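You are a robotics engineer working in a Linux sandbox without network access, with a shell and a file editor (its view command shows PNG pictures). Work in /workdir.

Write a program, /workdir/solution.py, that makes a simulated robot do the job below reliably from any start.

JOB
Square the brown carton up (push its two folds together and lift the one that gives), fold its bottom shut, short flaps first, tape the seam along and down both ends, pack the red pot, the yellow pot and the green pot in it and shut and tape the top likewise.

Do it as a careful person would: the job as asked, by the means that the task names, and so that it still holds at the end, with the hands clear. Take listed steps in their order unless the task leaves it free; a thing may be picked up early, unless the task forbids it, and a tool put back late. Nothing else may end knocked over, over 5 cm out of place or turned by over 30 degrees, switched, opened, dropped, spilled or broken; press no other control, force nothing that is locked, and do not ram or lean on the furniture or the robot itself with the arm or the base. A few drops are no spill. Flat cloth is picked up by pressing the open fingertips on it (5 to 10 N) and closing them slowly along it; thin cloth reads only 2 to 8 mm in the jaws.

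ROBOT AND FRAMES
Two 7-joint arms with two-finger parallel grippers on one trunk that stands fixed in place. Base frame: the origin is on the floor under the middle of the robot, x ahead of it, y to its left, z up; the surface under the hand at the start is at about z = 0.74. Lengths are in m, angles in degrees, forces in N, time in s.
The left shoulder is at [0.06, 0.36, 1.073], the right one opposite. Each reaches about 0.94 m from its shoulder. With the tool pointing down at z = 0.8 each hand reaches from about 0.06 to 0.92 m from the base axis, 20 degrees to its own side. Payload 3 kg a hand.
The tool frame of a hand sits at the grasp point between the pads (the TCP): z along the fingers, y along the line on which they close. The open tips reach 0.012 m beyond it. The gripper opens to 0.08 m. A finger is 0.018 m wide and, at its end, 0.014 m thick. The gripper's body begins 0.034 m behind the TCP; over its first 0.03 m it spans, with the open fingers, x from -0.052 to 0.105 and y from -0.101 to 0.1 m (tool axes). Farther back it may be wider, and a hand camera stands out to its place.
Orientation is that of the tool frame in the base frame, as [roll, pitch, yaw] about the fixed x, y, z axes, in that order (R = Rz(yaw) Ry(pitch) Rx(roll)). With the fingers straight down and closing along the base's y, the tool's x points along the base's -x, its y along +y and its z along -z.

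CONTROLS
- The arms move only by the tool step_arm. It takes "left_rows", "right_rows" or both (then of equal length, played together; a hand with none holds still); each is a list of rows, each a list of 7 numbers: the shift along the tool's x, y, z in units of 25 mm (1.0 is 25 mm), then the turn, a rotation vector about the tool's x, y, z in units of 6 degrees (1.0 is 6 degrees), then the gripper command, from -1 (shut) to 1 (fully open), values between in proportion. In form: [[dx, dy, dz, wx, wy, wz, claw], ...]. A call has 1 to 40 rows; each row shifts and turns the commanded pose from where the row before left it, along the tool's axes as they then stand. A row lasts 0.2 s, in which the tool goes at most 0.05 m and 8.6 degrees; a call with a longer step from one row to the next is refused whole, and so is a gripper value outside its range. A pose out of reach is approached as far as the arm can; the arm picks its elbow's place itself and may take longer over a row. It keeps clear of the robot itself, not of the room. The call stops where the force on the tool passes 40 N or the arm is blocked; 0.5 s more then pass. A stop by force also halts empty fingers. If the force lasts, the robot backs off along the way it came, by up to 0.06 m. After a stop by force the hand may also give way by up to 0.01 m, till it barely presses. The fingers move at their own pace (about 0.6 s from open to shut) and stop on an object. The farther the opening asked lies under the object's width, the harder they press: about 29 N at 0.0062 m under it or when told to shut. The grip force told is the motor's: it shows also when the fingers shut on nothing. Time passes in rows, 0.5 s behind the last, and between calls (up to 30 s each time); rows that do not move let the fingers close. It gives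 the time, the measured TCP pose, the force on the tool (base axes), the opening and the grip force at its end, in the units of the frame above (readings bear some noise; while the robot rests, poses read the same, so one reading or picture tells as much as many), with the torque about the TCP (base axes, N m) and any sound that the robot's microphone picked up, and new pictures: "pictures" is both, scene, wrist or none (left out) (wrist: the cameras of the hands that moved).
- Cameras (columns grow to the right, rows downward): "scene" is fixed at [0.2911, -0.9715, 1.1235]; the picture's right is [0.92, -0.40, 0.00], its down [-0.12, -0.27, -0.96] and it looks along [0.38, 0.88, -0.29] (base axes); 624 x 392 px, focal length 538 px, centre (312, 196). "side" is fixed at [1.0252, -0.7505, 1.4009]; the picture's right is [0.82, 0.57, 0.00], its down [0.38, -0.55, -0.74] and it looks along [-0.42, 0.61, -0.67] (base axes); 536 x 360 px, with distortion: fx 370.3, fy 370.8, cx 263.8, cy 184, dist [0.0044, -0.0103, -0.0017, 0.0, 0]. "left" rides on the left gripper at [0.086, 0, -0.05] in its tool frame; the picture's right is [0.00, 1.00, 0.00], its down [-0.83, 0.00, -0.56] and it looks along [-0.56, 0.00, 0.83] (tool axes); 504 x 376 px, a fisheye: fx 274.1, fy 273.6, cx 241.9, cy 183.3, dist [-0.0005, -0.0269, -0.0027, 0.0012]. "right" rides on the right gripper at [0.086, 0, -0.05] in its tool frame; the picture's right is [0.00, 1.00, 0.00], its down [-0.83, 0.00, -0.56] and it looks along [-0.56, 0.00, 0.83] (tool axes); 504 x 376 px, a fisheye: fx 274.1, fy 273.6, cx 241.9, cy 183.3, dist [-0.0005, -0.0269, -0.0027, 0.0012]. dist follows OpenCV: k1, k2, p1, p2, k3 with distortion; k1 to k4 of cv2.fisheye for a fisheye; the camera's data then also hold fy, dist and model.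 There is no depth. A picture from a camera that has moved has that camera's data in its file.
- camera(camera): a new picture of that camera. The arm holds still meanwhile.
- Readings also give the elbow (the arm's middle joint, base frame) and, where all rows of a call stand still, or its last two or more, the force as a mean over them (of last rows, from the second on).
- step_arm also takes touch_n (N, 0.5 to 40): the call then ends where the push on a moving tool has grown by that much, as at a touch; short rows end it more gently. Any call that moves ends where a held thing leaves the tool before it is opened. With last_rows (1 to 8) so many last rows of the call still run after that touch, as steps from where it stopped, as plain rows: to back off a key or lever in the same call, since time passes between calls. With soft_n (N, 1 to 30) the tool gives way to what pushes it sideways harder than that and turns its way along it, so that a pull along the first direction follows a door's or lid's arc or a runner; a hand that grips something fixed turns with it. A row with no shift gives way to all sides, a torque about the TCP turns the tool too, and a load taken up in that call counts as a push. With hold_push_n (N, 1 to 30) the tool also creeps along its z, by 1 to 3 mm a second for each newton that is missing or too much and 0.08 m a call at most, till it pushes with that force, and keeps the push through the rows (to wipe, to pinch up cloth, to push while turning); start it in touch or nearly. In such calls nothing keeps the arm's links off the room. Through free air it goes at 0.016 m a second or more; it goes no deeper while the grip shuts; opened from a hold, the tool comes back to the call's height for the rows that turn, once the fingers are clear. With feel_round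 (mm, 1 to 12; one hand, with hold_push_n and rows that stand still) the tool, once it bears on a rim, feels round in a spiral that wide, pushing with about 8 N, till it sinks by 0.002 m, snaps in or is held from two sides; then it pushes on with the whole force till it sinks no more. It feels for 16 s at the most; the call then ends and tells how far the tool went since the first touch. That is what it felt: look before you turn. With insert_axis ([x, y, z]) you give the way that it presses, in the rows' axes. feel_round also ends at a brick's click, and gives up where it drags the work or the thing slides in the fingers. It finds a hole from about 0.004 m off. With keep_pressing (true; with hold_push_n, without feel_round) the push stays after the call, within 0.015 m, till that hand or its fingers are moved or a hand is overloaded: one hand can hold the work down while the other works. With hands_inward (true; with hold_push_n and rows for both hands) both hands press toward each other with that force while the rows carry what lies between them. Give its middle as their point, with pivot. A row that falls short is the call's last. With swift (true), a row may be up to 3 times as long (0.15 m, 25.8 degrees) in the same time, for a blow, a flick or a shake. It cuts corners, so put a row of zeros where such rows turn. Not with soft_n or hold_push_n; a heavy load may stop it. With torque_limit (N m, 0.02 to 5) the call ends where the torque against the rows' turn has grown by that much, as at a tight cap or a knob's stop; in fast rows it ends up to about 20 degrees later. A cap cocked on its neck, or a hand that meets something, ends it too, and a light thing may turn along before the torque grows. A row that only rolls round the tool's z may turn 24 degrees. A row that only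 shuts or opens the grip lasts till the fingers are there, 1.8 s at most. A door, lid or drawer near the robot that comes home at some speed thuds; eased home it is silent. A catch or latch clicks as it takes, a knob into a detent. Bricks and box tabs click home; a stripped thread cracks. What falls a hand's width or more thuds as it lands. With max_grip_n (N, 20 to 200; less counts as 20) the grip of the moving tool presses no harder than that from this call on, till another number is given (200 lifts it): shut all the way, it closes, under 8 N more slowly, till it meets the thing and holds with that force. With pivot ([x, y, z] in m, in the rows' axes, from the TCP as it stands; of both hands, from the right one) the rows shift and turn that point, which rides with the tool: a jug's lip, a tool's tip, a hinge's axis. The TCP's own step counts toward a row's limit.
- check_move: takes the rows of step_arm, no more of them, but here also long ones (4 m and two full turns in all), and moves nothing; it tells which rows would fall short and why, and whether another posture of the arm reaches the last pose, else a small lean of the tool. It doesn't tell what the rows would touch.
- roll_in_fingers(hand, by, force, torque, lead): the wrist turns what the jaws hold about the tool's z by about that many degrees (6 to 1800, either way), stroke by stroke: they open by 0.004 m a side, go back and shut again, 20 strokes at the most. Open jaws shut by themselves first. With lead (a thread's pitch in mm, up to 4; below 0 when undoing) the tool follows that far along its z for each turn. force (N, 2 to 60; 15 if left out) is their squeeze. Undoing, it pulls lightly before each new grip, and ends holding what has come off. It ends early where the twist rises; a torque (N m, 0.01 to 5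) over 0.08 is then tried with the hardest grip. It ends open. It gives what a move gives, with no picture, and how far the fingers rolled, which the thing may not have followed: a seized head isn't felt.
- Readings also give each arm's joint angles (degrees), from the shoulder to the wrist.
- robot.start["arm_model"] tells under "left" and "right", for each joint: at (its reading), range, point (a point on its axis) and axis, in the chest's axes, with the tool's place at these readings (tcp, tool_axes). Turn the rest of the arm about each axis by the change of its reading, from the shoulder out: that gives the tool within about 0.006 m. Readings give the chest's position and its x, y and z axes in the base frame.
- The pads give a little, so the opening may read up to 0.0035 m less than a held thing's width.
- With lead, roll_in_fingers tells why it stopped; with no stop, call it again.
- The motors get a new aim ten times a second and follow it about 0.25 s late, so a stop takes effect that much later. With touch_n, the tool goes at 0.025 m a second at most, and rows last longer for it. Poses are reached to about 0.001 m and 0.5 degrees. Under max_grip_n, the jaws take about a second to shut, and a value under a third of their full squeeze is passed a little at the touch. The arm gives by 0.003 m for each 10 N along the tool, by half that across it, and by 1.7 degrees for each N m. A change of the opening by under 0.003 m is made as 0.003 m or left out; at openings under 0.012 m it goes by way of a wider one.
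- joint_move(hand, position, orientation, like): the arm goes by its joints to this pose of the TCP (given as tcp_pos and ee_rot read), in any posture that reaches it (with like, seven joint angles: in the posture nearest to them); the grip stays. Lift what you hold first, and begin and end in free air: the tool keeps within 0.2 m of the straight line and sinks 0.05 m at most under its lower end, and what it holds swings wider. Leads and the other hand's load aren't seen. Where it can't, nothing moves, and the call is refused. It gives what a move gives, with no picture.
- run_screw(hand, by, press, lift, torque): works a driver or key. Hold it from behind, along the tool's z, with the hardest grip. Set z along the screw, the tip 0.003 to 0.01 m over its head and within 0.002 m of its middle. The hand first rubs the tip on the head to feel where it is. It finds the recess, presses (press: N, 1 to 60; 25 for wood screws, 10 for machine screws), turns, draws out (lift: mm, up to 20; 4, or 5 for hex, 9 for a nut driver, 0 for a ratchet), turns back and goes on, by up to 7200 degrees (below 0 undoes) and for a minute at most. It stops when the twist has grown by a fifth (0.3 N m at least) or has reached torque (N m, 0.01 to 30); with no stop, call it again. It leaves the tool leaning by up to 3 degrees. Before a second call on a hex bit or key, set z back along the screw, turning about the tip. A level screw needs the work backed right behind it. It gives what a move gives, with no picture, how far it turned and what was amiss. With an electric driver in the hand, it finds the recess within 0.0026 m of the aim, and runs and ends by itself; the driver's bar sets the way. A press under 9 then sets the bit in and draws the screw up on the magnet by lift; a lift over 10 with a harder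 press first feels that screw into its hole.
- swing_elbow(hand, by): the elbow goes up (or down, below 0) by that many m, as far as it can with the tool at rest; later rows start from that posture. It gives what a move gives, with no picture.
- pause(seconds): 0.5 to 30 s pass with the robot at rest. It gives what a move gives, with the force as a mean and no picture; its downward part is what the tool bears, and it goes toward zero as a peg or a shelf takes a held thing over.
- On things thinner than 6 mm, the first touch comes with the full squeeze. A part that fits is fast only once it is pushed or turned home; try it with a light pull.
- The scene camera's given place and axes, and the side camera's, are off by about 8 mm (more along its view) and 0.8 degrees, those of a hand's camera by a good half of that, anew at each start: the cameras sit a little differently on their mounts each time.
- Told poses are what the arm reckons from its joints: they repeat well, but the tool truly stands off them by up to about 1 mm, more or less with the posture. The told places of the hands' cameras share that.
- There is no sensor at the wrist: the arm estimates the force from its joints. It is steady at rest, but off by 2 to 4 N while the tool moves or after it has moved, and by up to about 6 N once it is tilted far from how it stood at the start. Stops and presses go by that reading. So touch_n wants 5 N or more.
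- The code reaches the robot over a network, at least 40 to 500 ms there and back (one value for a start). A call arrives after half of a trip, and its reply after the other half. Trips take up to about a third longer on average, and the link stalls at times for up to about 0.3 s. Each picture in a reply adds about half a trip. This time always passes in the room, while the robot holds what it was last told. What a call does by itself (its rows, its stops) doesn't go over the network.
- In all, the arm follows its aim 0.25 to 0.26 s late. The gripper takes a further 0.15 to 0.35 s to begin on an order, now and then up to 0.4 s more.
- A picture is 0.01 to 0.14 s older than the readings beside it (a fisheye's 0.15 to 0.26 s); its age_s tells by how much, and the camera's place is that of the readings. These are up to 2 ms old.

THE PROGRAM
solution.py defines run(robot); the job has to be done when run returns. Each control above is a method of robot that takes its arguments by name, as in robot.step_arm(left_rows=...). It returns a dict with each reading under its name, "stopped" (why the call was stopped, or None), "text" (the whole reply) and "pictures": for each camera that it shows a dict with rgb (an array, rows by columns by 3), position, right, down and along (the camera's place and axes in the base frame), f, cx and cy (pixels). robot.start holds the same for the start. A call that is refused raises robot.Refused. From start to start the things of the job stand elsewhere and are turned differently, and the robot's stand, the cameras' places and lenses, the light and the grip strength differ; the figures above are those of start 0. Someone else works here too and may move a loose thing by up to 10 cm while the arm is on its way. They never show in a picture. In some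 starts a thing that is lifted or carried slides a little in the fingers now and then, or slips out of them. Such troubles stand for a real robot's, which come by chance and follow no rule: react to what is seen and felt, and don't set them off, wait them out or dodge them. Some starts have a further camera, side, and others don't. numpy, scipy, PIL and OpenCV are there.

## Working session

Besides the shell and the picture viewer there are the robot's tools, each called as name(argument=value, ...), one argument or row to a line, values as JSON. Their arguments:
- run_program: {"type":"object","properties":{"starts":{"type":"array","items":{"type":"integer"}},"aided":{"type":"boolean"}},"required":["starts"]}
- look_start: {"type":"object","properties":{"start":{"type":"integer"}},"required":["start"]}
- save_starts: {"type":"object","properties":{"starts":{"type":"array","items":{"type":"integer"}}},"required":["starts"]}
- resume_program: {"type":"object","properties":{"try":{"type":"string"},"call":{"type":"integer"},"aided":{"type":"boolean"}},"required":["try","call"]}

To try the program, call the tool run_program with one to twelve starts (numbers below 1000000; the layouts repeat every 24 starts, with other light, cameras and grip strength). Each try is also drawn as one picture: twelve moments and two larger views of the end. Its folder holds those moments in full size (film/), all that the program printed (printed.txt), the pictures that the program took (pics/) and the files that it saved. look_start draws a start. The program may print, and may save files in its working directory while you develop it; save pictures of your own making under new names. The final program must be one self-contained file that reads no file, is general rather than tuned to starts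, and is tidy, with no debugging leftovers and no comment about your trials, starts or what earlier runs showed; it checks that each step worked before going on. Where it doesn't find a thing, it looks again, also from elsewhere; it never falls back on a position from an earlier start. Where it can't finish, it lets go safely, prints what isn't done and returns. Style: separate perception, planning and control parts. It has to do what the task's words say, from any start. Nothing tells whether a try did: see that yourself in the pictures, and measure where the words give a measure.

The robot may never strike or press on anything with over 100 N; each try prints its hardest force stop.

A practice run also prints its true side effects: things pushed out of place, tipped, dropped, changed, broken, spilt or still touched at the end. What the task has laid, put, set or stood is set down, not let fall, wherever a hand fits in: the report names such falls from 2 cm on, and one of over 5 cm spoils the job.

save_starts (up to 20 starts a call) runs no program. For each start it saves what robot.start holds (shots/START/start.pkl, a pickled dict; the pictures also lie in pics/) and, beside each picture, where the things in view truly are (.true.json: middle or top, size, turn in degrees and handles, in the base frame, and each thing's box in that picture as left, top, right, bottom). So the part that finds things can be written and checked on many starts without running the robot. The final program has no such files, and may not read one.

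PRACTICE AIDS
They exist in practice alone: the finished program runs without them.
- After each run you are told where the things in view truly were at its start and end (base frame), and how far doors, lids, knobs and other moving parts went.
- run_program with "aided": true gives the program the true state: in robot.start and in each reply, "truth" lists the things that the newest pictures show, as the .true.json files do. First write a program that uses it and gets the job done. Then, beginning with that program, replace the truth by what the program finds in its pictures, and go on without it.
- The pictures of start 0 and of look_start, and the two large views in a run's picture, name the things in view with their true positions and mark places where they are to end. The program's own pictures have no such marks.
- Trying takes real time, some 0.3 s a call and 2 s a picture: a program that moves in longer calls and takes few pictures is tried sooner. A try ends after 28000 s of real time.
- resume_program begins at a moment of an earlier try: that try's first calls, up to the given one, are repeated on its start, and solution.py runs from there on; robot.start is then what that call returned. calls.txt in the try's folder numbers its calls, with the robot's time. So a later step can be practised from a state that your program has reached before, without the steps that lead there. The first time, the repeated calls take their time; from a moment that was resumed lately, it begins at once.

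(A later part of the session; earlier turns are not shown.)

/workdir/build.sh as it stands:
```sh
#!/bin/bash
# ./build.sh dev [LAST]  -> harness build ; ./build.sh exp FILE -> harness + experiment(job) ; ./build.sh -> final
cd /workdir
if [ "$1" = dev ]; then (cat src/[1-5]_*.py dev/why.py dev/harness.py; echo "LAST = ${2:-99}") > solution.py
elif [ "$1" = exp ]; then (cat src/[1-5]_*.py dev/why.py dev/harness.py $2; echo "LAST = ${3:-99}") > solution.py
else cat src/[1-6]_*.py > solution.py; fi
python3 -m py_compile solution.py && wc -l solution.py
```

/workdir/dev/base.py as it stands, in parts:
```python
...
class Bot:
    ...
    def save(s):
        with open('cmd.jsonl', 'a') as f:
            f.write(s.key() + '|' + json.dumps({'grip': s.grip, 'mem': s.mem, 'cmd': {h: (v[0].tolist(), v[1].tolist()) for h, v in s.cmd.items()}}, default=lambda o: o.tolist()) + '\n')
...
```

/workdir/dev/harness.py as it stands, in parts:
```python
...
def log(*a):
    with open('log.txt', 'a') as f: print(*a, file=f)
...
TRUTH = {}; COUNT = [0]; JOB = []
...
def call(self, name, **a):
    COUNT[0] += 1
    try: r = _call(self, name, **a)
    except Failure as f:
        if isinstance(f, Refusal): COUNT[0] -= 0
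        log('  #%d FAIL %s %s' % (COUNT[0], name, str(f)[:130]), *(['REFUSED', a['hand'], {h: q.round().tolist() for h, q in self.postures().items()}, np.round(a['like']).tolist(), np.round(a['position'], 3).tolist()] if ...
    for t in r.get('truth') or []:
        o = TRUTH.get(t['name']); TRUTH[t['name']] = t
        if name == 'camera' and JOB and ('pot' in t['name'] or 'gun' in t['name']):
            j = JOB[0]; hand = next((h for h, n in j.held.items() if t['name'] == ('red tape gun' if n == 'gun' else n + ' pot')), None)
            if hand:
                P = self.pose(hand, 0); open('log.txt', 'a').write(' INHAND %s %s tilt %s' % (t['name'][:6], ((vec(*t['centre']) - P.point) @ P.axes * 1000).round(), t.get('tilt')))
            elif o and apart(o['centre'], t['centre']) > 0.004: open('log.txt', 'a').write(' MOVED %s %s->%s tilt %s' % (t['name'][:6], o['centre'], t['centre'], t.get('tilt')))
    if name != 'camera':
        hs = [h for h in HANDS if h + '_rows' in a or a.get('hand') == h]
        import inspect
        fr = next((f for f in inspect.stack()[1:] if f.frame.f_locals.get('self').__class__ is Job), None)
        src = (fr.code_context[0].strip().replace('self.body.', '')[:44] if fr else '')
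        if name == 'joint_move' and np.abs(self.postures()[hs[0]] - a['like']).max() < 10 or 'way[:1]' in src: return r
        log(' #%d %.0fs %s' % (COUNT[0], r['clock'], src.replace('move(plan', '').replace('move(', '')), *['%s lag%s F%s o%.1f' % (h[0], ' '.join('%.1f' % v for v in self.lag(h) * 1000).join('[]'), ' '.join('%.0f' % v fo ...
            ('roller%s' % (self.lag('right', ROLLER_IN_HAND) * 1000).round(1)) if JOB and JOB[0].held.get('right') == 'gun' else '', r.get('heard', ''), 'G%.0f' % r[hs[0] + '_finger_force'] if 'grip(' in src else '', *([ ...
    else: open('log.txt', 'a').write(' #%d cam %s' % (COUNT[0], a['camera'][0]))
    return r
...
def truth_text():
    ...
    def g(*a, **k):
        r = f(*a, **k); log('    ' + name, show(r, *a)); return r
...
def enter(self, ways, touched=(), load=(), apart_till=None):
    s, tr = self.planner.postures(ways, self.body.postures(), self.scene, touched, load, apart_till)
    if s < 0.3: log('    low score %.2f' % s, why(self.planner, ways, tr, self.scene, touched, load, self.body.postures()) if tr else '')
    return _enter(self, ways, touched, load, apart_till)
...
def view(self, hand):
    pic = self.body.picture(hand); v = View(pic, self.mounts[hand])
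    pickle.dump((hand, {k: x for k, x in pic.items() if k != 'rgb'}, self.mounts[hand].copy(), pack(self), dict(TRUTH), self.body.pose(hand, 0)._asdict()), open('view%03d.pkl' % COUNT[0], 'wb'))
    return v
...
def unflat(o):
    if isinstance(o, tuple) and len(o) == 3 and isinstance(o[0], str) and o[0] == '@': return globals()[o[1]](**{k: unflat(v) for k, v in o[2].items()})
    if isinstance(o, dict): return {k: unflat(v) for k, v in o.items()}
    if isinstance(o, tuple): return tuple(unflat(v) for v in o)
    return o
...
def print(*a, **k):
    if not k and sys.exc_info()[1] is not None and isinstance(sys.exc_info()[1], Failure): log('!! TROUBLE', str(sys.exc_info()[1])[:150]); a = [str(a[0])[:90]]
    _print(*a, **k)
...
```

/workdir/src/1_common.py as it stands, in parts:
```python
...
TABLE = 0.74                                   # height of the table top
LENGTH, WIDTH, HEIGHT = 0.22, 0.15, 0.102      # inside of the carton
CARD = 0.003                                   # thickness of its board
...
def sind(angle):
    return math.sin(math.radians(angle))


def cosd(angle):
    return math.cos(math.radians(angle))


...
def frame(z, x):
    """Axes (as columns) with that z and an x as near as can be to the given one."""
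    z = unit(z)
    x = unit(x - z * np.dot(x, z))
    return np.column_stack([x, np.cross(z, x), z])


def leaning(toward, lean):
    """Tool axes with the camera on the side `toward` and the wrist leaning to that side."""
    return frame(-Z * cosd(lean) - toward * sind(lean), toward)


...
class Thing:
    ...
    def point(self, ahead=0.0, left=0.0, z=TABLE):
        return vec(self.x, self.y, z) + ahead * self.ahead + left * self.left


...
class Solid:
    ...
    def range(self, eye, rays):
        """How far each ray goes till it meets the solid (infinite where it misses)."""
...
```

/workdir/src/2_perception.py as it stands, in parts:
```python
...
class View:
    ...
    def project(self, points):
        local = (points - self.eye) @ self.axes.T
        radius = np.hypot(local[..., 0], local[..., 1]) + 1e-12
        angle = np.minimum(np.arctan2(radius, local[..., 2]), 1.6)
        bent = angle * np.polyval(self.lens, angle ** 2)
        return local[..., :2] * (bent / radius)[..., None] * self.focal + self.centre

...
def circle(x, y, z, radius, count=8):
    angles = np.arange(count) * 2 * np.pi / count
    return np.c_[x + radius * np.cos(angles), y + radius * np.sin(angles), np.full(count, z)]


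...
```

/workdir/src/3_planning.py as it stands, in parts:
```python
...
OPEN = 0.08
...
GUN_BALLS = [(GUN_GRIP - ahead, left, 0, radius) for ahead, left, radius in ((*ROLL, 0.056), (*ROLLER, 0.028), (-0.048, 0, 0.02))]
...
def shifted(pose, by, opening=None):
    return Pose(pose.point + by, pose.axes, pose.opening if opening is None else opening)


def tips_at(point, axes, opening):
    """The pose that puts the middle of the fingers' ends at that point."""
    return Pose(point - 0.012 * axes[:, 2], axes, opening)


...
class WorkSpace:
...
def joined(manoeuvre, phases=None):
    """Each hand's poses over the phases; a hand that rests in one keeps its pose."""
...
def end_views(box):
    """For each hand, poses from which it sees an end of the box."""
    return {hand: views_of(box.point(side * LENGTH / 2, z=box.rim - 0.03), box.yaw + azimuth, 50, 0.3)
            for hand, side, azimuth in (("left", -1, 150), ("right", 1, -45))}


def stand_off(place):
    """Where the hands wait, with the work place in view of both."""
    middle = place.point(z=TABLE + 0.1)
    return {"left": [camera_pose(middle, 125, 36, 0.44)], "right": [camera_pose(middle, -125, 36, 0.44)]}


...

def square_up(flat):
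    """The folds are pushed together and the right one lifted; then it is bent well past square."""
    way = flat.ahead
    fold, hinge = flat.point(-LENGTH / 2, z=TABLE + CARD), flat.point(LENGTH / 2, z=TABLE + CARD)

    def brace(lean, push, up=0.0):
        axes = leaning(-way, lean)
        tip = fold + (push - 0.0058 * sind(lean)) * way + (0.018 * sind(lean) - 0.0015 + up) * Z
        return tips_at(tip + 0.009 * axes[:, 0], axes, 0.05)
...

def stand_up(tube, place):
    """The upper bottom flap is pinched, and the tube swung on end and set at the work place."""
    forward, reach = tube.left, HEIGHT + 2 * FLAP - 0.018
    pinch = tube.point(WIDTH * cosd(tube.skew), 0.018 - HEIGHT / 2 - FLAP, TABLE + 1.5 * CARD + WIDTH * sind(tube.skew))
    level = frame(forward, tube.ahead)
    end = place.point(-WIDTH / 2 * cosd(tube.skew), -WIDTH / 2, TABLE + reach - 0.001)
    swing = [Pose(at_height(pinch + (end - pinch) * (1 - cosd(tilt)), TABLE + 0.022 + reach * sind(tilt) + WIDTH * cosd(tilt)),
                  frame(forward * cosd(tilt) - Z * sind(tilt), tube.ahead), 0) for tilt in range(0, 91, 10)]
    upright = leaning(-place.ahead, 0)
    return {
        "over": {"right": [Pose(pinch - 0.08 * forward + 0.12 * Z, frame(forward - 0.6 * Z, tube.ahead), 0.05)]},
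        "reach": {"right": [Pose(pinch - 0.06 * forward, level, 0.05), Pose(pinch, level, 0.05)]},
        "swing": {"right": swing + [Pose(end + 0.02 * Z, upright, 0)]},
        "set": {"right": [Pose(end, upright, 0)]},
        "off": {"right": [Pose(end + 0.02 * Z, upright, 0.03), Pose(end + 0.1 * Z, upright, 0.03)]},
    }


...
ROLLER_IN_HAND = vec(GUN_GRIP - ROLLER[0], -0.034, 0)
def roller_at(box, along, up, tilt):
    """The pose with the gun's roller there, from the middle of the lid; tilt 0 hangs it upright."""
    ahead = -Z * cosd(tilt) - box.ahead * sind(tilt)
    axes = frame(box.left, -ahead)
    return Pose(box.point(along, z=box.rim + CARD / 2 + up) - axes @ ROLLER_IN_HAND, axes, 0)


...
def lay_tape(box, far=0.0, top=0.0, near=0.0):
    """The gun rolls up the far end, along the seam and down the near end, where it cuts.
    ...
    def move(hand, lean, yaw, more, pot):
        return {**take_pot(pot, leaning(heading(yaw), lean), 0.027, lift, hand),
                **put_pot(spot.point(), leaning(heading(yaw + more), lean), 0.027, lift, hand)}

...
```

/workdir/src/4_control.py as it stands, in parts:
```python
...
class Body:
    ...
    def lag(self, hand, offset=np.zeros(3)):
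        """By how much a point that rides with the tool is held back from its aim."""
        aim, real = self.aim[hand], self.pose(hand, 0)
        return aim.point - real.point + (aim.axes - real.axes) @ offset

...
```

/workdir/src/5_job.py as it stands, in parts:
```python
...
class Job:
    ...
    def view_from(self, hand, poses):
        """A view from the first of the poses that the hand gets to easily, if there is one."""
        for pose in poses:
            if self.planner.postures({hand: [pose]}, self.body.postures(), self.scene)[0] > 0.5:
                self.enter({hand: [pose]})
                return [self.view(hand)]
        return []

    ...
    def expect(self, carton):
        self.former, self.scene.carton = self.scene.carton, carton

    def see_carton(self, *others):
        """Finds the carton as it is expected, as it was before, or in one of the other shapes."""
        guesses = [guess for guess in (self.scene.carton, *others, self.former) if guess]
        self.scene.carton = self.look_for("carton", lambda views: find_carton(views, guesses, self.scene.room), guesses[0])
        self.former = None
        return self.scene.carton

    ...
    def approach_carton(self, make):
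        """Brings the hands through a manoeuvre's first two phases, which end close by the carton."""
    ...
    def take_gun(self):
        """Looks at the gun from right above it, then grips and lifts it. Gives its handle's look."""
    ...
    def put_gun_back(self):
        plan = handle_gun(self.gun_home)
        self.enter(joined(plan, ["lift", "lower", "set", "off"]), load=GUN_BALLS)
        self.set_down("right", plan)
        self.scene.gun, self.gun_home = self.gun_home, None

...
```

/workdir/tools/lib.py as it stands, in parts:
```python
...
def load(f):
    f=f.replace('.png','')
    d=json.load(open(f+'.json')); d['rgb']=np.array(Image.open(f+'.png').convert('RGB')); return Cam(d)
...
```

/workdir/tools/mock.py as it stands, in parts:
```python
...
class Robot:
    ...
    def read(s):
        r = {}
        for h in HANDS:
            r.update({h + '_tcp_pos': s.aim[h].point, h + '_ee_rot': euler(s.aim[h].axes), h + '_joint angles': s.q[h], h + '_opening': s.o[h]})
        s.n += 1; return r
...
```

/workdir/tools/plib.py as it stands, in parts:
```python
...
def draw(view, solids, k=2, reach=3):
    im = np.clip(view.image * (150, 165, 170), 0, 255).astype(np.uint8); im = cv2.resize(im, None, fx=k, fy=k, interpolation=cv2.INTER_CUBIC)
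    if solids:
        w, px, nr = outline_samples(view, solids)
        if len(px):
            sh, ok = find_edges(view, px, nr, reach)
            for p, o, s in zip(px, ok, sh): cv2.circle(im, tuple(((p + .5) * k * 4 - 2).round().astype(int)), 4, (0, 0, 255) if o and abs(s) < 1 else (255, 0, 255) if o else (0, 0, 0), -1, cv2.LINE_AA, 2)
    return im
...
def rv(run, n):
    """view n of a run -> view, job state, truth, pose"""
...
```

```bash
cd /workdir; python3 - <<'E'
s=open('src/3_planning.py').read()
a=s.index('def square_up(flat):'); b=s.index('def stand_up(tube, place):')
new='''def square_up(tube):
    """The folds are pushed together and the right one lifted; then it is bent well past square."""
    way = tube.ahead
    fold, hinge = tube.point(-LENGTH / 2, z=TABLE + CARD), tube.point(LENGTH / 2, z=TABLE + CARD)

    def brace(angle, push, up=0.0):
        lean = np.interp(angle, (30, 40, 60), (0, 5, 20))
        axes = leaning(-way, lean)
        tip = fold + (push - 0.0058 * sind(lean)) * way + (0.018 * sind(lean) - 0.0015 + up) * Z
        return tips_at(tip + 0.009 * axes[:, 0], axes, 0.05)

    def lift(angle, push, up=0.0):
        edge = hinge + WIDTH * (way * cosd(angle) + Z * max(0, sind(angle) - 0.035))
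        return tips_at(edge + (0.009 - push) * way + (up - 0.0015) * Z, leaning(way, 0), 0.05)

    def straddle(angle, push, down=0.0):
        axes = frame(-Z * cosd(15) - way * sind(15), -tube.left)
        ridge = hinge + WIDTH * (way * cosd(angle) + Z * sind(angle)) + CARD * Z
        depth = OPEN * sind(15)
        out = CARD * sind(angle) - depth * math.tan(math.radians(min(15, 90 - angle)))
        return tips_at(ridge - (depth + down) * Z + (out - push) * way + OPEN / 2 * axes[:, 1], axes, OPEN)

    def pressed(angle, push):
        """The ridge is pressed down so that the carton does not slide once the left hand has gone."""
        return straddle(angle, push, np.interp(angle, (17, 40, 65, 82, 110, 138), (-0.004, 0, 0.002, 0.009, 0.009, 0.003)))

    if tube.skew < 12:
        first = [(tube.skew, 0), (tube.skew, 0.015), (12, 0.014), (20, 0.008), (30, 0.005), (45, 0.004), (55, 0.003)]
        rest, phases = 17, {
            "over": {"left": [brace(0, -0.012, 0.1)], "right": [lift(tube.skew, -0.012, 0.1)]},
            "beside": {"left": [brace(0, -0.012, up) for up in (0.02, 0)],
                       "right": [lift(tube.skew, -0.012, up) for up in (0.02, 0)]},
            "start": {"left": [brace(0, push) for _, push in first[:4]], "right": [lift(*step) for step in first[:4]]},
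            "lift": {"left": [brace(0, push) for _, push in first[4:]], "right": [lift(*step) for step in first[4:]]},
            "ease": {"right": [lift(45, 0), lift(30, 0), lift(15, 0), lift(15, -0.02), lift(15, -0.02, 0.05)]},
            "straddle": {"right": [straddle(17, -0.015, -0.04), straddle(17, -0.015, -0.004)]}}
    else:
        rest = tube.skew
        phases = {name: {"left": [brace(rest, -0.012, up)], "right": [straddle(rest, -0.015, -0.004 - up)]}
                  for name, up in (("over", 0.1), ("beside", 0))}
    rising = np.linspace(rest, 82, 8)
    return {
        **phases,
        "raise": {"left": [brace(angle, 0.0025) for angle in rising], "right": [pressed(angle, 0.0025) for angle in rising]},
        "release": {"left": [brace(82, -0.01, 0.002), brace(82, -0.03, 0.02)]},
        "aside": {"left": [brace(0, -0.06, 0.06), brace(0, -0.06, 0.1), brace(0, -0.14, 0.22)]},
        "bend": {"right": [pressed(angle, 0.001) for angle in range(90, 139, 8)]},
        "back": {"right": [straddle(angle, 0, 0.002) for angle in range(130, 69, -10)] + [straddle(60, -0.02, -0.04)]},
        "off": {"right": [straddle(60, -0.02, -0.12)]},
    }


'''
open('src/3_planning.py','w').write(s[:a]+new+s[b:])
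E
cat > dev/x2.py <<'E'
FORCE = '063_start35/state03'
def peek(job, tag, hand='left'):
    job.view(hand); log('   ', tag, truth_text(), TRUTH.get('brown carton right wall', {}).get('centre'))
def experiment(job):
    b = job.body
    plan = square_up(job.scene.carton)
    b.aim = {'left': plan['aside']['left'][-1], 'right': shifted(plan['raise']['right'][-1], 0.003 * Z)}
    b.move({'right': plan['raise']['right'][-1:]})
    try:
        b.move(plan['bend'], 0.008, 3); peek(job, 'a')
    except Failure:
        peek(job, 'fail')
E
./build.sh exp dev/x2.py
```

```text
2133 solution.py
```

resume_program(
  try="063_start35",
  call=127,
  aided=true,
)

```text
start 35: the program ran to its end; ended at 183 s after 3 calls; force stops 0; side effects: mail carton right is still touched; mail carton back is still touched; picture: runs/070_start35/film.png
truly, at the start (base frame, m): brown carton middle [0.591, -0.124, 0.742], turned -93.0 degrees; red pot middle [0.498, 0.083, 0.76], turned 54.0 degrees; brown carton inside top [0.547, -0.122, 0.818], turned -93.0 degrees; yellow pot middle [0.605, 0.142, 0.76], turned -122.0 degrees; green pot middle [0.732, 0.064, 0.76], turned -72.0 degrees; brown carton back wall middle [0.583, -0.274, 0.751], turned to 178.0 degrees (shut 90.0, open 0.0); brown carton back top flap middle [0.671, -0.279, 0.751], turned to 0.0 degrees (shut 90.0, open 0.0); brown carton right wall middle [0.581, -0.309, 0.744], turned to 2.0 degrees (shut 90.0, open 0.0); brown carton right top flap middle [0.665, -0.314, 0.744], turned to -0.0 degrees (shut 90.0, open 0.0); brown carton back bottom flap middle [0.494, -0.269, 0.751], turned to 0.0 degrees (shut 90.0, open 0.0); brown carton right bottom flap middle [0.496, -0.304, 0.744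], turned to -0.0 degrees (shut 90.0, open 0.0); red tape gun middle [0.629, -0.486, 0.769], turned 31.0 degrees; brown carton front top flap middle [0.68, -0.13, 0.742], turned to 0.0 degrees (shut 90.0, open 0.0); brown carton left wall middle [0.593, -0.089, 0.748], turned to 2.0 degrees (shut 90.0, open 0.0); brown carton left top flap middle [0.678, -0.094, 0.748], turned to 0.0 degrees (shut 90.0, open 0.0); brown carton front bottom flap middle [0.503, -0.119, 0.742], turned to 0.0 degrees (shut 90.0, open 0.0)
truly, at the end (base frame, m): brown carton middle [0.633, -0.006, 0.742], turned -90.0 degrees; red pot middle [0.475, 0.265, 0.76], turned 54.0 degrees; brown carton inside top [0.588, -0.006, 0.818], turned -90.0 degrees; yellow pot middle [0.64, 0.31, 0.76], turned -122.0 degrees; green pot middle [0.775, 0.31, 0.76], turned -72.0 degrees; brown carton right wall middle [0.633, -0.064, 0.798], turned to 135.0 degrees (shut 90.0, open 0.0); brown carton back wall middle [0.634, 0.1, 0.851], turned to 45.0 degrees (shut 90.0, open 0.0); brown carton right top flap middle [0.718, -0.065, 0.798], turned to -0.0 degrees (shut 90.0, open 0.0); brown carton right bottom flap middle [0.548, -0.064, 0.798], turned to -0.0 degrees (shut 90.0, open 0.0); brown carton back top flap middle [0.722, 0.1, 0.851], turned to 0.0 degrees (shut 90.0, open 0.0); brown carton back bottom flap middle [0.545, 0.101, 0.851], turned to 0.0 degrees (shut 90.0, open 0.0); brown carton front top flap middle [0.722, -0.007, 0.742], turned to 0.1 degrees (shut 90.0, open 0.0); brown carton front bottom flap middle [0.544, -0.006, 0.742], turned to 0.1 degrees (shut 90.0, open 0.0); brown carton left wall middle [0.634, 0.158, 0.795], turned to 135.0 degrees (shut 90.0, open 0.0);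 brown carton left top flap middle [0.719, 0.158, 0.795], turned to 0.0 degrees (shut 90.0, open 0.0); brown carton left bottom flap middle [0.549, 0.159, 0.795], turned to 0.0 degrees (shut 90.0, open 0.0)
truly, parts that move: brown carton back wall turns from 90 (shut) to 0 (open) degrees: 178 at the start, 45 to 178 on the way, 45 at the end; brown carton back top flap turns from 90 (shut) to 0 (open) degrees: 0 at the start, 0 to 0 on the way, 0 at the end; brown carton right wall turns from 90 (shut) to 0 (open) degrees: 2 at the start, 2 to 135 on the way, 135 at the end; brown carton right top flap turns from 90 (shut) to 0 (open) degrees: -0 at the start, -0 to -0 on the way, -0 at the end; brown carton back bottom flap turns from 90 (shut) to 0 (open) degrees: 0 at the start, 0 to 0 on the way, 0 at the end; brown carton right bottom flap turns from 90 (shut) to 0 (open) degrees: -0 at the start, -0 to -0 on the way, -0 at the end; brown carton front top flap turns from 90 (shut) to 0 (open) degrees: 0 at the start, 0 to 0.1 on the way, 0.1 at the end; brown carton left wall turns from 90 (shut) to 0 (open) degrees: 2 at the start, 2 to 135 on the way, 135 at the end
```

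```bash
cd /workdir; cat runs/070*/log.txt | cut -c1-300
```

```text
 #114 178s  r lag[-2.1 0.8 -9.7] F[1 -6 20] o80.1   
 #115 182s  r lag[-1.9 2.5 -10.3] F[-1 -8 20] o80.0   
 #116 cam l    a  front [0.633, -0.006, 0.742] yaw -90.0 tilt 0 rw=135 [0.633, -0.064, 0.798]
```

```bash
cd /workdir; cat > dev/x2.py <<'E'
FORCE = '063_start42/state03'
def peek(job, tag, hand='left'):
    job.view(hand); log('   ', tag, truth_text(), TRUTH.get('brown carton right wall', {}).get('centre'), TRUTH.get('brown carton left wall', {}).get('centre'))
def experiment(job):
    b = job.body
    tube = job.scene.carton; plan = square_up(tube); way = tube.ahead
    fold, hinge = tube.point(-LENGTH / 2, z=TABLE + CARD), tube.point(LENGTH / 2, z=TABLE + CARD)
    def brace(lean, push, up=0.0):
        axes = leaning(-way, lean)
        tip = fold + (push - 0.0058 * sind(lean)) * way + (0.018 * sind(lean) - 0.0015 + up) * Z
        return tips_at(tip + 0.009 * axes[:, 0], axes, 0.05)
    def lift(angle, push, up=0.0):
        edge = hinge + WIDTH * (way * cosd(angle) + Z * max(0, sind(angle) - 0.035))
        return tips_at(edge + (0.009 - push) * way + (up - 0.0015) * Z, leaning(way, 0), 0.05)
    b.aim = {'left': brace(0, -0.012), 'right': lift(2, -0.012)}
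    first = [(2, 0), (2, 0.015), (6, 0.015), (12, 0.014), (20, 0.008)]
    try:
        b.move({"left": [brace(0, push) for _, push in first], "right": [lift(*step) for step in first]}, 0.005)
    except Failure: pass
    peek(job, 'a'); peek(job, 'a', 'right'); b.call('camera', camera='scene')
    log(truth_text(), {k: v['centre'] for k, v in TRUTH.items() if 'wall' in k or k == 'brown carton'})
E
./build.sh exp dev/x2.py
```

```text
2142 solution.py
```

resume_program(
  try="063_start42",
  call=121,
  aided=true,
)

```text
start 42: the program ran to its end; ended at 201 s after 4 calls; force stops 0; side effects: mail carton right is still touched; mail carton left is still touched; picture: runs/071_start42/film.png
truly, at the start (base frame, m): brown carton middle [0.709, -0.12, 0.742], turned -89.0 degrees; red pot middle [0.534, -0.024, 0.76], turned -10.0 degrees; brown carton inside top [0.665, -0.121, 0.818], turned -89.0 degrees; yellow pot middle [0.58, 0.102, 0.76], turned 163.0 degrees; green pot middle [0.693, 0.049, 0.76], turned -110.0 degrees; brown carton back bottom flap middle [0.623, -0.272, 0.751], turned to 0.0 degrees (shut 90.0, open 0.0); brown carton right bottom flap middle [0.628, -0.307, 0.744], turned to -0.0 degrees (shut 90.0, open 0.0); brown carton front bottom flap middle [0.62, -0.122, 0.742], turned to 0.0 degrees (shut 90.0, open 0.0); brown carton left bottom flap middle [0.624, -0.087, 0.748], turned to 0.0 degrees (shut 90.0, open 0.0); brown carton back wall middle [0.712, -0.27, 0.751], turned to 178.0 degrees (shut 90.0, open 0.0); brown carton right wall middle [0.713, -0.305, 0.744], turned to 2.0 degrees (shut 90.0, open 0.0); brown carton left wall middle [0.709, -0.085, 0.748], turned to 2.0 degrees (shut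 90.0, open 0.0); brown carton left top flap middle [0.793, -0.083, 0.748], turned to 0.0 degrees (shut 90.0, open 0.0); brown carton back top flap middle [0.801, -0.268, 0.751], turned to 0.0 degrees (shut 90.0, open 0.0); brown carton right top flap middle [0.798, -0.303, 0.744], turned to -0.0 degrees (shut 90.0, open 0.0); brown carton front top flap middle [0.798, -0.118, 0.742], turned to 0.0 degrees (shut 90.0, open 0.0)
truly, at the end (base frame, m): brown carton middle [0.64, -0.104, 0.742], turned -89.0 degrees; red pot middle [0.525, 0.244, 0.76], turned -10.0 degrees; brown carton inside top [0.595, -0.104, 0.818], turned -89.0 degrees; yellow pot middle [0.616, 0.214, 0.76], turned 163.0 degrees; green pot middle [0.78, 0.139, 0.76], turned -110.0 degrees; brown carton left wall middle [0.639, -0.062, 0.775], turned to 23.3 degrees (shut 90.0, open 0.0); brown carton right wall middle [0.642, -0.284, 0.772], turned to 23.3 degrees (shut 90.0, open 0.0); brown carton left top flap middle [0.724, -0.061, 0.775], turned to 0.0 degrees (shut 90.0, open 0.0); brown carton left bottom flap middle [0.554, -0.063, 0.775], turned to 0.0 degrees (shut 90.0, open 0.0); brown carton right bottom flap middle [0.557, -0.284, 0.771], turned to -0.0 degrees (shut 90.0, open 0.0); brown carton right top flap middle [0.727, -0.282, 0.772], turned to -0.0 degrees (shut 90.0, open 0.0); brown carton back wall middle [0.641, -0.242, 0.805], turned to 156.8 degrees (shut 90.0, open 0.0); brown carton back bottom flap middle [0.553, -0.243, 0.805], turned to 0.0 degrees (shut 90.0, open 0.0); brown carton front top flap middle [0.729, -0.103, 0.742], turned to 0.0 degrees (shut 90.0, open 0.0); brown carton front bottom flap middle [0.551, -0.105, 0.742], turned to 0.1 degrees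 (shut 90.0, open 0.0); brown carton back top flap middle [0.73, -0.24, 0.805], turned to -0.0 degrees (shut 90.0, open 0.0)
truly, parts that move: brown carton back bottom flap turns from 90 (shut) to 0 (open) degrees: 0 at the start, 0 to 0 on the way, 0 at the end; brown carton right bottom flap turns from 90 (shut) to 0 (open) degrees: -0 at the start, -0 to -0 on the way, -0 at the end; brown carton front bottom flap turns from 90 (shut) to 0 (open) degrees: 0 at the start, 0 to 0.1 on the way, 0.1 at the end; brown carton left bottom flap turns from 90 (shut) to 0 (open) degrees: 0 at the start, 0 to 0 on the way, 0 at the end; brown carton back wall turns from 90 (shut) to 0 (open) degrees: 178 at the start, 156.8 to 178 on the way, 156.8 at the end; brown carton right wall turns from 90 (shut) to 0 (open) degrees: 2 at the start, 2 to 23.3 on the way, 23.3 at the end; brown carton left wall turns from 90 (shut) to 0 (open) degrees: 2 at the start, 2 to 23.3 on the way, 23.3 at the end; brown carton left top flap turns from 90 (shut) to 0 (open) degrees: 0 at the start, 0 to 0 on the way, 0 at the end
```

```bash
cd /workdir; cat runs/071*/log.txt | cut -c1-400; ls runs/071*/pics
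```

```text
 #114 199s  l lag[-1.5 -7.8 0.5] F[1 15 2] o49.7 r lag[-0.6 6.7 -1.9] F[-0 -14 3] o50.0   
 #115 cam l    a  front [0.64, -0.104, 0.742] yaw -89.0 tilt 0 rw=23 [0.642, -0.284, 0.772] [0.639, -0.062, 0.775]
 #116 cam r    a  front [0.64, -0.104, 0.742] yaw -89.0 tilt 0 rw=23 [0.642, -0.284, 0.772] [0.639, -0.062, 0.775]
 #117 cam s front [0.64, -0.104, 0.742] yaw -89.0 tilt 0 rw=23 {'brown carton': [0.64, -0.104, 0.742], 'brown carton left wall': [0.639, -0.062, 0.775], 'brown carton right wall': [0.642, -0.284, 0.772], 'brown carton back wall': [0.641, -0.242, 0.805]}
148_right.json
148_right.png
151_left.json
151_left.png
152_right.json
152_right.png
153_scene.json
153_scene.png
```

```bash
cd /workdir; grep -n "== 7\|G[0-9][0-9]" runs/063_start38/log.txt | cut -c1-120 | head; python3 - <<'E'
s=open('src/3_planning.py').read()
s=s.replace("(tube.skew, 0.015), (12, 0.014), (20, 0.008), (30, 0.005)","(tube.skew, 0.015), (12, 0.013), (20, 0.007), (30, 0.005)")
open('src/3_planning.py','w').write(s)
E
cat > dev/x3.py <<'E'
FROM = '*_start38'
def experiment(job):
    b = job.body
    job.see_carton()
    hold = job.approach_carton(hold_flaps)
    b.move(hold["press"], 0.004)
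    job.expect(replace(job.scene.carton, long_flaps=(90, 90))); box = job.scene.carton
    job.take_gun()
    job.enter(joined(lay_tape(box)), ["carton"], GUN_BALLS, apart_till=14)
    b.move(lay_tape(box)["ready"], 0.02)
    touch = LENGTH / 2 + 0.0155
    def go(out, up, tilt=0):
        b.sounds = ''; b.move({'right': [roller_at(box, touch + out, up, tilt)]}, 0.004, rest=3)
        open('log.txt', 'a').write('      ^ out %.1f up %.0f inward lag %.2f\n' % (out * 1000, up * 1000, b.lag('right', ROLLER_IN_HAND) @ -box.ahead * 1000))
    go(0.01, -0.09)
    for out in np.arange(0.001, -0.014, -0.001):
        go(out, -0.09)
        if 'rip' in b.sounds: break
    up = -0.09
    for less in (0.001, 0.002, 0.003, 0.004, 0.005):
        go(out + less, up); up += 0.015; go(out + less, up)
    go(0.03, up)
    job.view('right')
E
./build.sh exp dev/x3.py
```

```text
16: #36 cam l ov0.98 #37 63s grip(hand, 0) l lag[0.3 -0.1 -0.2] F[-2 -1 2] o54.1   G44
28: #58 cam l ov0.96 #59 93s grip(hand, 0) l lag[-0.2 0.2 0.0] F[-1 -0 2] o54.1   G44
59: #119 cam l #120 cam r ov0.98 #121 211s grip("right", 0) r lag[0.3 0.2 -0.2] F[-0 0 -1] o3.1   G44
76:== 7 tape the bottom call 160
81: #169 cam r ov0.99 #170 304s grip(hand, 0) r lag[0.4 0.1 0.2] F[-1 0 1] o22.0   G44
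132: #270 cam l ov0.98 #271 512s grip(hand, 0) l lag[-0.3 -0.1 0.5] F[-3 -2 2] o54.1   G44
143: #294 cam l ov0.98 #295 559s grip(hand, 0) l lag[-0.1 -0.4 0.2] F[0 -2 2] o54.1   G44
154: #317 cam l ov0.98 #318 603s grip(hand, 0) l lag[-0.4 -0.3 -0.1] F[-3 -2 1] o53.9   G44
178: #369 cam r ov0.99 #370 703s grip(hand, 0) r lag[0.7 0.0 0.0] F[-1 2 0] o22.0   G44
2144 solution.py
```

resume_program(
  try="063_start38",
  call=160,
  aided=true,
)

```text
start 38: the program ran to its end; ended at 378 s after 52 calls; force stops 0; side effects: mail carton back bottom is still touched; mail carton front bottom is still touched; mail gun is still touched; picture: runs/072_start38/film.png
truly, at the start (base frame, m): brown carton middle [0.669, -0.077, 0.742], turned -87.0 degrees; red pot middle [0.574, 0.103, 0.76], turned -87.0 degrees; brown carton inside top [0.625, -0.079, 0.818], turned -87.0 degrees; yellow pot middle [0.799, 0.314, 0.76], turned 32.0 degrees; green pot middle [0.725, 0.152, 0.76], turned -157.0 degrees; brown carton back bottom flap middle [0.588, -0.231, 0.751], turned to 0.0 degrees (shut 90.0, open 0.0); brown carton front bottom flap middle [0.581, -0.081, 0.742], turned to 0.0 degrees (shut 90.0, open 0.0); brown carton left bottom flap middle [0.583, -0.046, 0.748], turned to 0.0 degrees (shut 90.0, open 0.0); brown carton right bottom flap middle [0.593, -0.266, 0.744], turned to -0.0 degrees (shut 90.0, open 0.0); brown carton back wall middle [0.676, -0.227, 0.751], turned to 178.0 degrees (shut 90.0, open 0.0); brown carton left wall middle [0.668, -0.042, 0.748], turned to 2.0 degrees (shut 90.0, open 0.0); brown carton right wall middle [0.678, -0.262, 0.744], turned to 2.0 degrees (shut 90.0, open 0.0); brown carton back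 top flap middle [0.765, -0.223, 0.751], turned to 0.0 degrees (shut 90.0, open 0.0); brown carton front top flap middle [0.758, -0.073, 0.742], turned to 0.0 degrees (shut 90.0, open 0.0); brown carton left top flap middle [0.753, -0.038, 0.748], turned to 0.0 degrees (shut 90.0, open 0.0); brown carton right top flap middle [0.763, -0.258, 0.744], turned to -0.0 degrees (shut 90.0, open 0.0)
truly, at the end (base frame, m): brown carton middle [0.65, 0.011, 0.866], turned 158.0 degrees; red pot middle [0.526, 0.235, 0.76], turned -87.0 degrees; brown carton inside top [0.621, -0.06, 0.911], turned 158.0 degrees; yellow pot middle [0.799, 0.314, 0.76], turned 32.0 degrees; green pot middle [0.6, 0.28, 0.76], turned -157.0 degrees; brown carton right bottom flap middle [0.55, -0.032, 0.913], turned to 90.0 degrees (shut 90.0, open 0.0); red tape gun middle [0.809, -0.135, 1.043], turned -13.0 degrees; brown carton right wall middle [0.515, -0.017, 0.866], turned to 87.4 degrees (shut 90.0, open 0.0); brown carton back bottom flap middle [0.601, -0.093, 0.917], turned to 90.3 degrees (shut 90.0, open 0.0); brown carton front bottom flap middle [0.636, -0.024, 0.917], turned to 90.3 degrees (shut 90.0, open 0.0); brown carton back wall middle [0.586, -0.129, 0.866], turned to 92.6 degrees (shut 90.0, open 0.0); brown carton right top flap middle [0.515, -0.016, 0.781], turned to -0.0 degrees (shut 90.0, open 0.0); brown carton left bottom flap middle [0.687, -0.085, 0.913], turned to 90.0 degrees (shut 90.0, open 0.0); brown carton back top flap middle [0.587, -0.128, 0.778], turned to 1.2 degrees (shut 90.0, open 0.0); brown carton front top flap middle [0.65, 0.011, 0.778], turned to 1.0 degrees (shut 90.0, open 0.0); brown carton left wall middle [0.722, -0.101, 0.866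], turned to 87.4 degrees (shut 90.0, open 0.0)
truly, parts that move: brown carton back bottom flap turns from 90 (shut) to 0 (open) degrees: 0 at the start, -5.3 to 90.3 on the way, 90.3 at the end; brown carton front bottom flap turns from 90 (shut) to 0 (open) degrees: 0 at the start, -4.6 to 90.3 on the way, 90.3 at the end; brown carton left bottom flap turns from 90 (shut) to 0 (open) degrees: 0 at the start, 0 to 163.9 on the way, 90 at the end; brown carton right bottom flap turns from 90 (shut) to 0 (open) degrees: -0 at the start, -0 to 160.9 on the way, 90 at the end; brown carton back wall turns from 90 (shut) to 0 (open) degrees: 178 at the start, 45 to 178 on the way, 92.6 at the end; brown carton left wall turns from 90 (shut) to 0 (open) degrees: 2 at the start, 2 to 135.1 on the way, 87.4 at the end; brown carton right wall turns from 90 (shut) to 0 (open) degrees: 2 at the start, 2 to 135.1 on the way, 87.4 at the end; brown carton back top flap turns from 90 (shut) to 0 (open) degrees: 0 at the start, -0.7 to 1.4 on the way, 1.2 at the end
```

```bash
cd /workdir; cat runs/072*/log.txt | cut -c1-200 | paste -sd' ' | sed 's/ #/\n#/g' | cut -c1-170 | tail -32
```

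```text
#178 319s ["lift"], 0.025) r lag[1.2 0.5 -0.2] F[-1 2 -4] o22.0 roller[1.1 0.1 0.3]       handle_width 131.5  INHAND red ta [-30.  17.   0.] tilt 0
#179 cam r    handle_width 130.0  
#180 FAIL joint_move the robot refused a move: it found no way there; nothing moved REFUSED right {'left': [10.0, 25.0, 30.0, 110.0, -17.0, 49.0, 27.0], 'right': [-4.0, 4
#184 328s  r lag[0.4 0.3 -0.4] F[-1 0 -6] o22.0 roller[ 0.5  0.4 -0.4]   
#185 332s  r lag[0.8 -0.2 -0.2] F[-1 0 -6] o22.0 roller[ 0.8 -0.2 -0.2]         ^ out 10.0 up -90 inward lag -0.82 
#186 334s  r lag[0.8 -0.3 -0.6] F[-0 -0 -6] o22.0 roller[-0.   0.1 -0.4]         ^ out 1.0 up -90 inward lag 0.06 
#187 335s  r lag[-0.2 0.0 -0.6] F[-0 -0 -6] o22.0 roller[-0.9  0.5 -0.4]         ^ out 0.0 up -90 inward lag 1.06 
#188 337s  r lag[0.3 0.4 -0.8] F[2 -1 -6] o22.0 roller[-1.8  1.5 -0.3]         ^ out -1.0 up -90 inward lag 2.26 
#189 338s  r lag[-0.5 0.6 -0.6] F[3 -1 -7] o22.0 roller[-2.7  1.6 -0.1]         ^ out -2.0 up -90 inward lag 3.08 
#190 340s  r lag[-0.0 0.8 -0.4] F[4 -1 -6] o22.0 roller[-2.8  1.9  0.2]         ^ out -3.0 up -90 inward lag 3.32 
#191 341s  r lag[-0.9 0.7 -0.7] F[4 -2 -7] o22.0 roller[-3.8  2.2 -0.1]         ^ out -4.0 up -90 inward lag 4.35 
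#192 343s  r lag[-1.0 1.4 -0.5] F[4 -2 -6] o22.0 roller[-4.3  2.7  0.2]         ^ out -5.0 up -90 inward lag 5.04 
#193 344s  r lag[-1.1 1.2 -0.7] F[5 -2 -6] o22.0 roller[-5.2  3.   0.1]         ^ out -6.0 up -90 inward lag 5.97 
#194 346s  r lag[-1.2 1.4 -0.2] F[6 -2 -6] o22.0 roller[-5.8  3.3  0.7]         ^ out -7.0 up -90 inward lag 6.66 
#195 348s  r lag[-1.1 1.6 -0.7] F[6 -2 -7] o22.0 roller[-6.4  3.7  0.3]         ^ out -8.0 up -90 inward lag 7.30 
#196 349s  r lag[-1.4 2.2 -0.5] F[6 -2 -6] o22.0 roller[-7.   4.4  0.6]         ^ out -9.0 up -90 inward lag 8.12 
#197 351s  r lag[-1.4 2.1 -0.6] F[6 -4 -6] o22.0 roller[-6.9  4.5  0.5]         ^ out -10.0 up -90 inward lag 8.09 
#198 352s  r lag[-1.6 2.5 -0.6] F[7 -3 -5] o22.0 roller[-7.4  4.9  0.5]         ^ out -11.0 up -90 inward lag 8.65 
#199 354s  r lag[-1.7 2.4 -0.5] F[6 -2 -5] o22.0 roller[-7.6  4.7  0.6]         ^ out -12.0 up -90 inward lag 8.77 
#200 356s  r lag[-1.8 2.4 -0.6] F[7 -3 -6] o22.2 roller[-7.6  5.   0.5]         ^ out -13.0 up -90 inward lag 8.86 
#201 357s  r lag[-1.3 2.2 -0.5] F[6 -3 -5] o22.2 roller[-6.7  4.7  0.6]         ^ out -12.0 up -90 inward lag 8.01 
#202 359s  r lag[-1.5 2.0 -0.1] F[6 -3 -8] o22.2 roller[-6.6  4.5  0.9]         ^ out -12.0 up -75 inward lag 7.79 
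#203 361s  r lag[-1.4 2.3 -0.5] F[5 -2 -7] o22.2 roller[-5.7  4.2  0.4]         ^ out -11.0 up -75 inward lag 6.88 
#204 363s  r lag[-1.2 1.6 -0.2] F[6 -2 -6] o22.2 roller[-5.7  3.8  0.7]         ^ out -11.0 up -60 inward lag 6.72 
#205 364s  r lag[-0.6 1.5 -0.6] F[6 -2 -8] o22.2 roller[-4.9  3.6  0.3]         ^ out -10.0 up -60 inward lag 5.91 
#206 367s  r lag[-1.2 1.1 0.2] F[5 -2 -7] o22.2 roller[-5.2  3.2  1. ] rip        ^ out -10.0 up -45 inward lag 6.00 
#207 368s  r lag[-0.8 1.4 -0.2] F[4 -1 -7] o22.2 roller[-4.   3.   0.5]         ^ out -9.0 up -45 inward lag 4.85 
#208 370s  r lag[-0.5 1.0 0.1] F[4 -2 -6] o22.2 roller[-4.   2.7  0.8] rip        ^ out -9.0 up -30 inward lag 4.72 
#209 372s  r lag[0.0 1.1 -0.3] F[3 -1 -6] o22.2 roller[-3.   2.4  0.3]         ^ out -8.0 up -30 inward lag 3.69 
#210 374s  r lag[-0.1 1.0 0.5] F[4 -1 -7] o22.2 roller[-3.   2.5  1.1] rip        ^ out -8.0 up -15 inward lag 3.73 
#211 378s  r lag[1.1 -0.3 -0.4] F[-1 1 -6] o22.0 roller[ 0.5 -0.5 -0.3]         ^ out 30.0 up -15 inward lag -0.69  INHAND red ta [-32.  17.   1.] tilt 90
#212 cam r
```

```bash
cd /workdir; ls runs/072*/film runs/072*/pics | tail -22; python3 -c "
from PIL import Image
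im=Image.open('runs/072_start38/film.png'); print(im.size)
w,h=im.size; im.crop((0,int(h*0.52),w,h)).save('v/s.png')"
```

```text
194_left.json
194_left.png
195_right.json
195_right.png
199_left.json
199_left.png
200_right.json
200_right.png
202_left.json
202_left.png
203_right.json
203_right.png
207_right.json
207_right.png
210_right.json
210_right.png
212_right.json
212_right.png
214_right.json
214_right.png
250_right.json
250_right.png
(1280, 1000)
```

View /workdir/v/s.png

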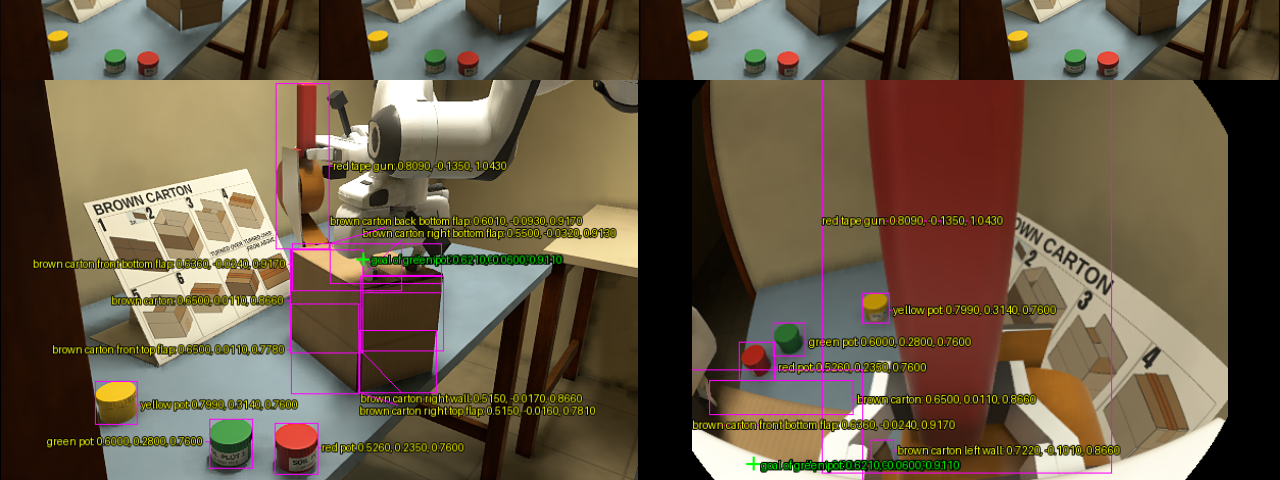

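```bash
cd /workdir; cat > dev/x4.py <<'E'
FORCE = '063_start38/state07'
def experiment(job):
    b = job.body
    st = unflat(pickle.load(open('/workdir/runs/072_start38/view212.pkl', 'rb'))[3]); b.aim = st.pop('aim'); vars(job).update(st)
    box = job.scene.carton
    b.move({'right': [roller_at(box, 0.17, 0.09, 0)]})
    job.put_gun_back()
    job.stand_off('right')
    job.view_from('right', end_views(box)['right'])
E
./build.sh exp dev/x4.py
```

```text
2130 solution.py
```

resume_program(
  try="072_start38",
  call=212,
  aided=true,
)

```text
refused: call: 1 to 211 in that try
```

```bash
cd /workdir; cat runs/073*/log.txt | cut -c1-200; cat > /tmp/g3.py <<'E'
exec(open('/workdir/tools/plib.py').read())
n=max(int(g[-7:-4]) for g in glob.glob('/workdir/runs/073*/view*.pkl'))
v,st,T,p=rv(73,n); box=st['scene'].carton
im=draw(v,None,k=3)
for h in range(0,101,10):
    for l in (-0.04,0.04):
        q=v.project(box.point(0.113,l,box.rim+0.0015-h/1000)); cv2.circle(im,tuple((q*3+1).astype(int)),2,(255,255,255) if h%50 else (255,0,0),-1)
Image.fromarray(im[200:900,300:1200]).save('/workdir/v/s.png')
E
python3 /tmp/g3.py
```

```text
cat: 'runs/073*/log.txt': No such file or directory
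Traceback (most recent call last):
  File "/tmp/g3.py", line 2, in <module>
    n=max(int(g[-7:-4]) for g in glob.glob('/workdir/runs/073*/view*.pkl'))
ValueError: max() iterable argument is empty
```

View /workdir/v/s.png

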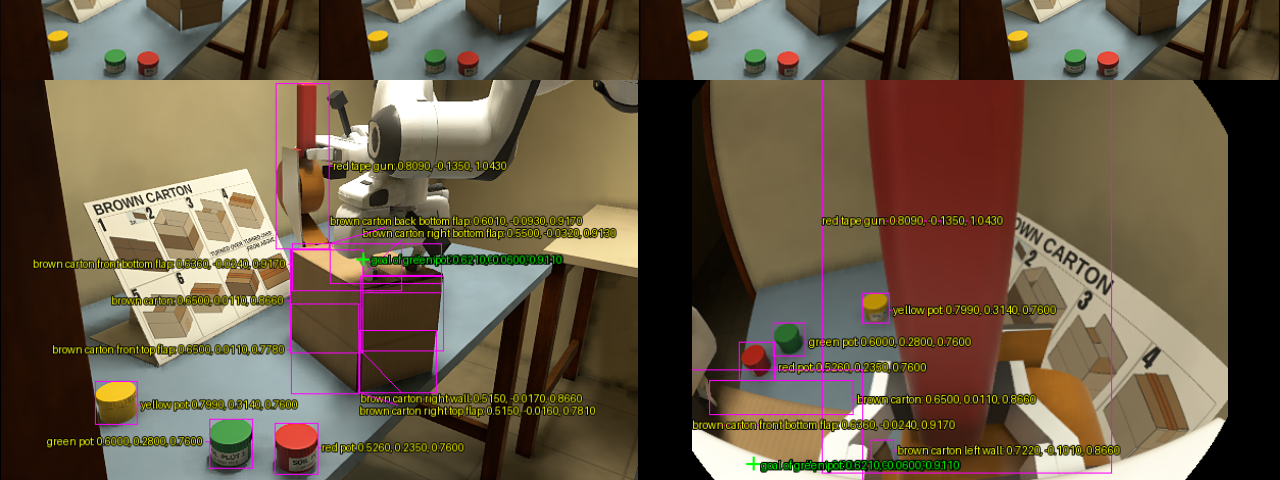

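```bash
cd /workdir; sed -i 's/COUNT\[0\] -= 0/COUNT[0] -= 1/' dev/harness.py; ./build.sh exp dev/x4.py
```

```text
2130 solution.py
```

resume_program(
  try="072_start38",
  call=211,
  aided=true,
)

```text
start 38: the program ran to its end; ended at 405 s after 15 calls; force stops 0; side effects: mail carton back bottom is still touched; mail carton front bottom is still touched; picture: runs/073_start38/film.png
truly, at the start (base frame, m): brown carton middle [0.669, -0.077, 0.742], turned -87.0 degrees; red pot middle [0.574, 0.103, 0.76], turned -87.0 degrees; brown carton inside top [0.625, -0.079, 0.818], turned -87.0 degrees; yellow pot middle [0.799, 0.314, 0.76], turned 32.0 degrees; green pot middle [0.725, 0.152, 0.76], turned -157.0 degrees; brown carton back bottom flap middle [0.588, -0.231, 0.751], turned to 0.0 degrees (shut 90.0, open 0.0); brown carton front bottom flap middle [0.581, -0.081, 0.742], turned to 0.0 degrees (shut 90.0, open 0.0); brown carton left bottom flap middle [0.583, -0.046, 0.748], turned to 0.0 degrees (shut 90.0, open 0.0); brown carton right bottom flap middle [0.593, -0.266, 0.744], turned to -0.0 degrees (shut 90.0, open 0.0); brown carton back wall middle [0.676, -0.227, 0.751], turned to 178.0 degrees (shut 90.0, open 0.0); brown carton left wall middle [0.668, -0.042, 0.748], turned to 2.0 degrees (shut 90.0, open 0.0); brown carton right wall middle [0.678, -0.262, 0.744], turned to 2.0 degrees (shut 90.0, open 0.0); brown carton back top flap middle [0.765, -0.223, 0.751], turned to 0.0 degrees (shut 90.0, open 0.0); brown carton front top flap middle [0.758, -0.073, 0.742], turned to 0.0 degrees (shut 90.0, open 0.0); brown carton left top flap middle [0.753, -0.038, 0.748], turned to 0.0 degrees (shut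 90.0, open 0.0); brown carton right top flap middle [0.763, -0.258, 0.744], turned to -0.0 degrees (shut 90.0, open 0.0)
truly, at the end (base frame, m): brown carton middle [0.651, 0.011, 0.866], turned 158.0 degrees; red pot middle [0.526, 0.235, 0.76], turned -87.0 degrees; brown carton inside top [0.622, -0.06, 0.911], turned 158.0 degrees; yellow pot middle [0.799, 0.314, 0.76], turned 32.0 degrees; green pot middle [0.6, 0.28, 0.76], turned -157.0 degrees; brown carton right bottom flap middle [0.55, -0.032, 0.913], turned to 90.0 degrees (shut 90.0, open 0.0); brown carton right wall middle [0.515, -0.017, 0.866], turned to 87.4 degrees (shut 90.0, open 0.0); brown carton back bottom flap middle [0.601, -0.093, 0.917], turned to 90.3 degrees (shut 90.0, open 0.0); brown carton front bottom flap middle [0.636, -0.024, 0.917], turned to 90.3 degrees (shut 90.0, open 0.0); brown carton back wall middle [0.587, -0.129, 0.866], turned to 92.6 degrees (shut 90.0, open 0.0); brown carton right top flap middle [0.515, -0.016, 0.781], turned to -0.0 degrees (shut 90.0, open 0.0); brown carton left bottom flap middle [0.687, -0.085, 0.913], turned to 90.0 degrees (shut 90.0, open 0.0); brown carton back top flap middle [0.587, -0.128, 0.778], turned to 1.2 degrees (shut 90.0, open 0.0); brown carton front top flap middle [0.65, 0.011, 0.778], turned to 1.0 degrees (shut 90.0, open 0.0); brown carton left wall middle [0.722, -0.101, 0.866], turned to 87.4 degrees (shut 90.0, open 0.0); brown carton left top flap middle [0.722, -0.101, 0.782], turned to 0.0 degrees (shut 90.0, open 0.0)
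truly, parts that move: brown carton back bottom flap turns from 90 (shut) to 0 (open) degrees: 0 at the start, 0 to 90.3 on the way, 90.3 at the end; brown carton front bottom flap turns from 90 (shut) to 0 (open) degrees: 0 at the start, 0 to 90.3 on the way, 90.3 at the end; brown carton left bottom flap turns from 90 (shut) to 0 (open) degrees: 0 at the start, 0 to 90 on the way, 90 at the end; brown carton right bottom flap turns from 90 (shut) to 0 (open) degrees: -0 at the start, -0 to 90 on the way, 90 at the end; brown carton back wall turns from 90 (shut) to 0 (open) degrees: 178 at the start, 92.6 to 178 on the way, 92.6 at the end; brown carton left wall turns from 90 (shut) to 0 (open) degrees: 2 at the start, 2 to 87.4 on the way, 87.4 at the end; brown carton right wall turns from 90 (shut) to 0 (open) degrees: 2 at the start, 2 to 87.4 on the way, 87.4 at the end; brown carton back top flap turns from 90 (shut) to 0 (open) degrees: 0 at the start, 0 to 1.4 on the way, 1.2 at the end
```

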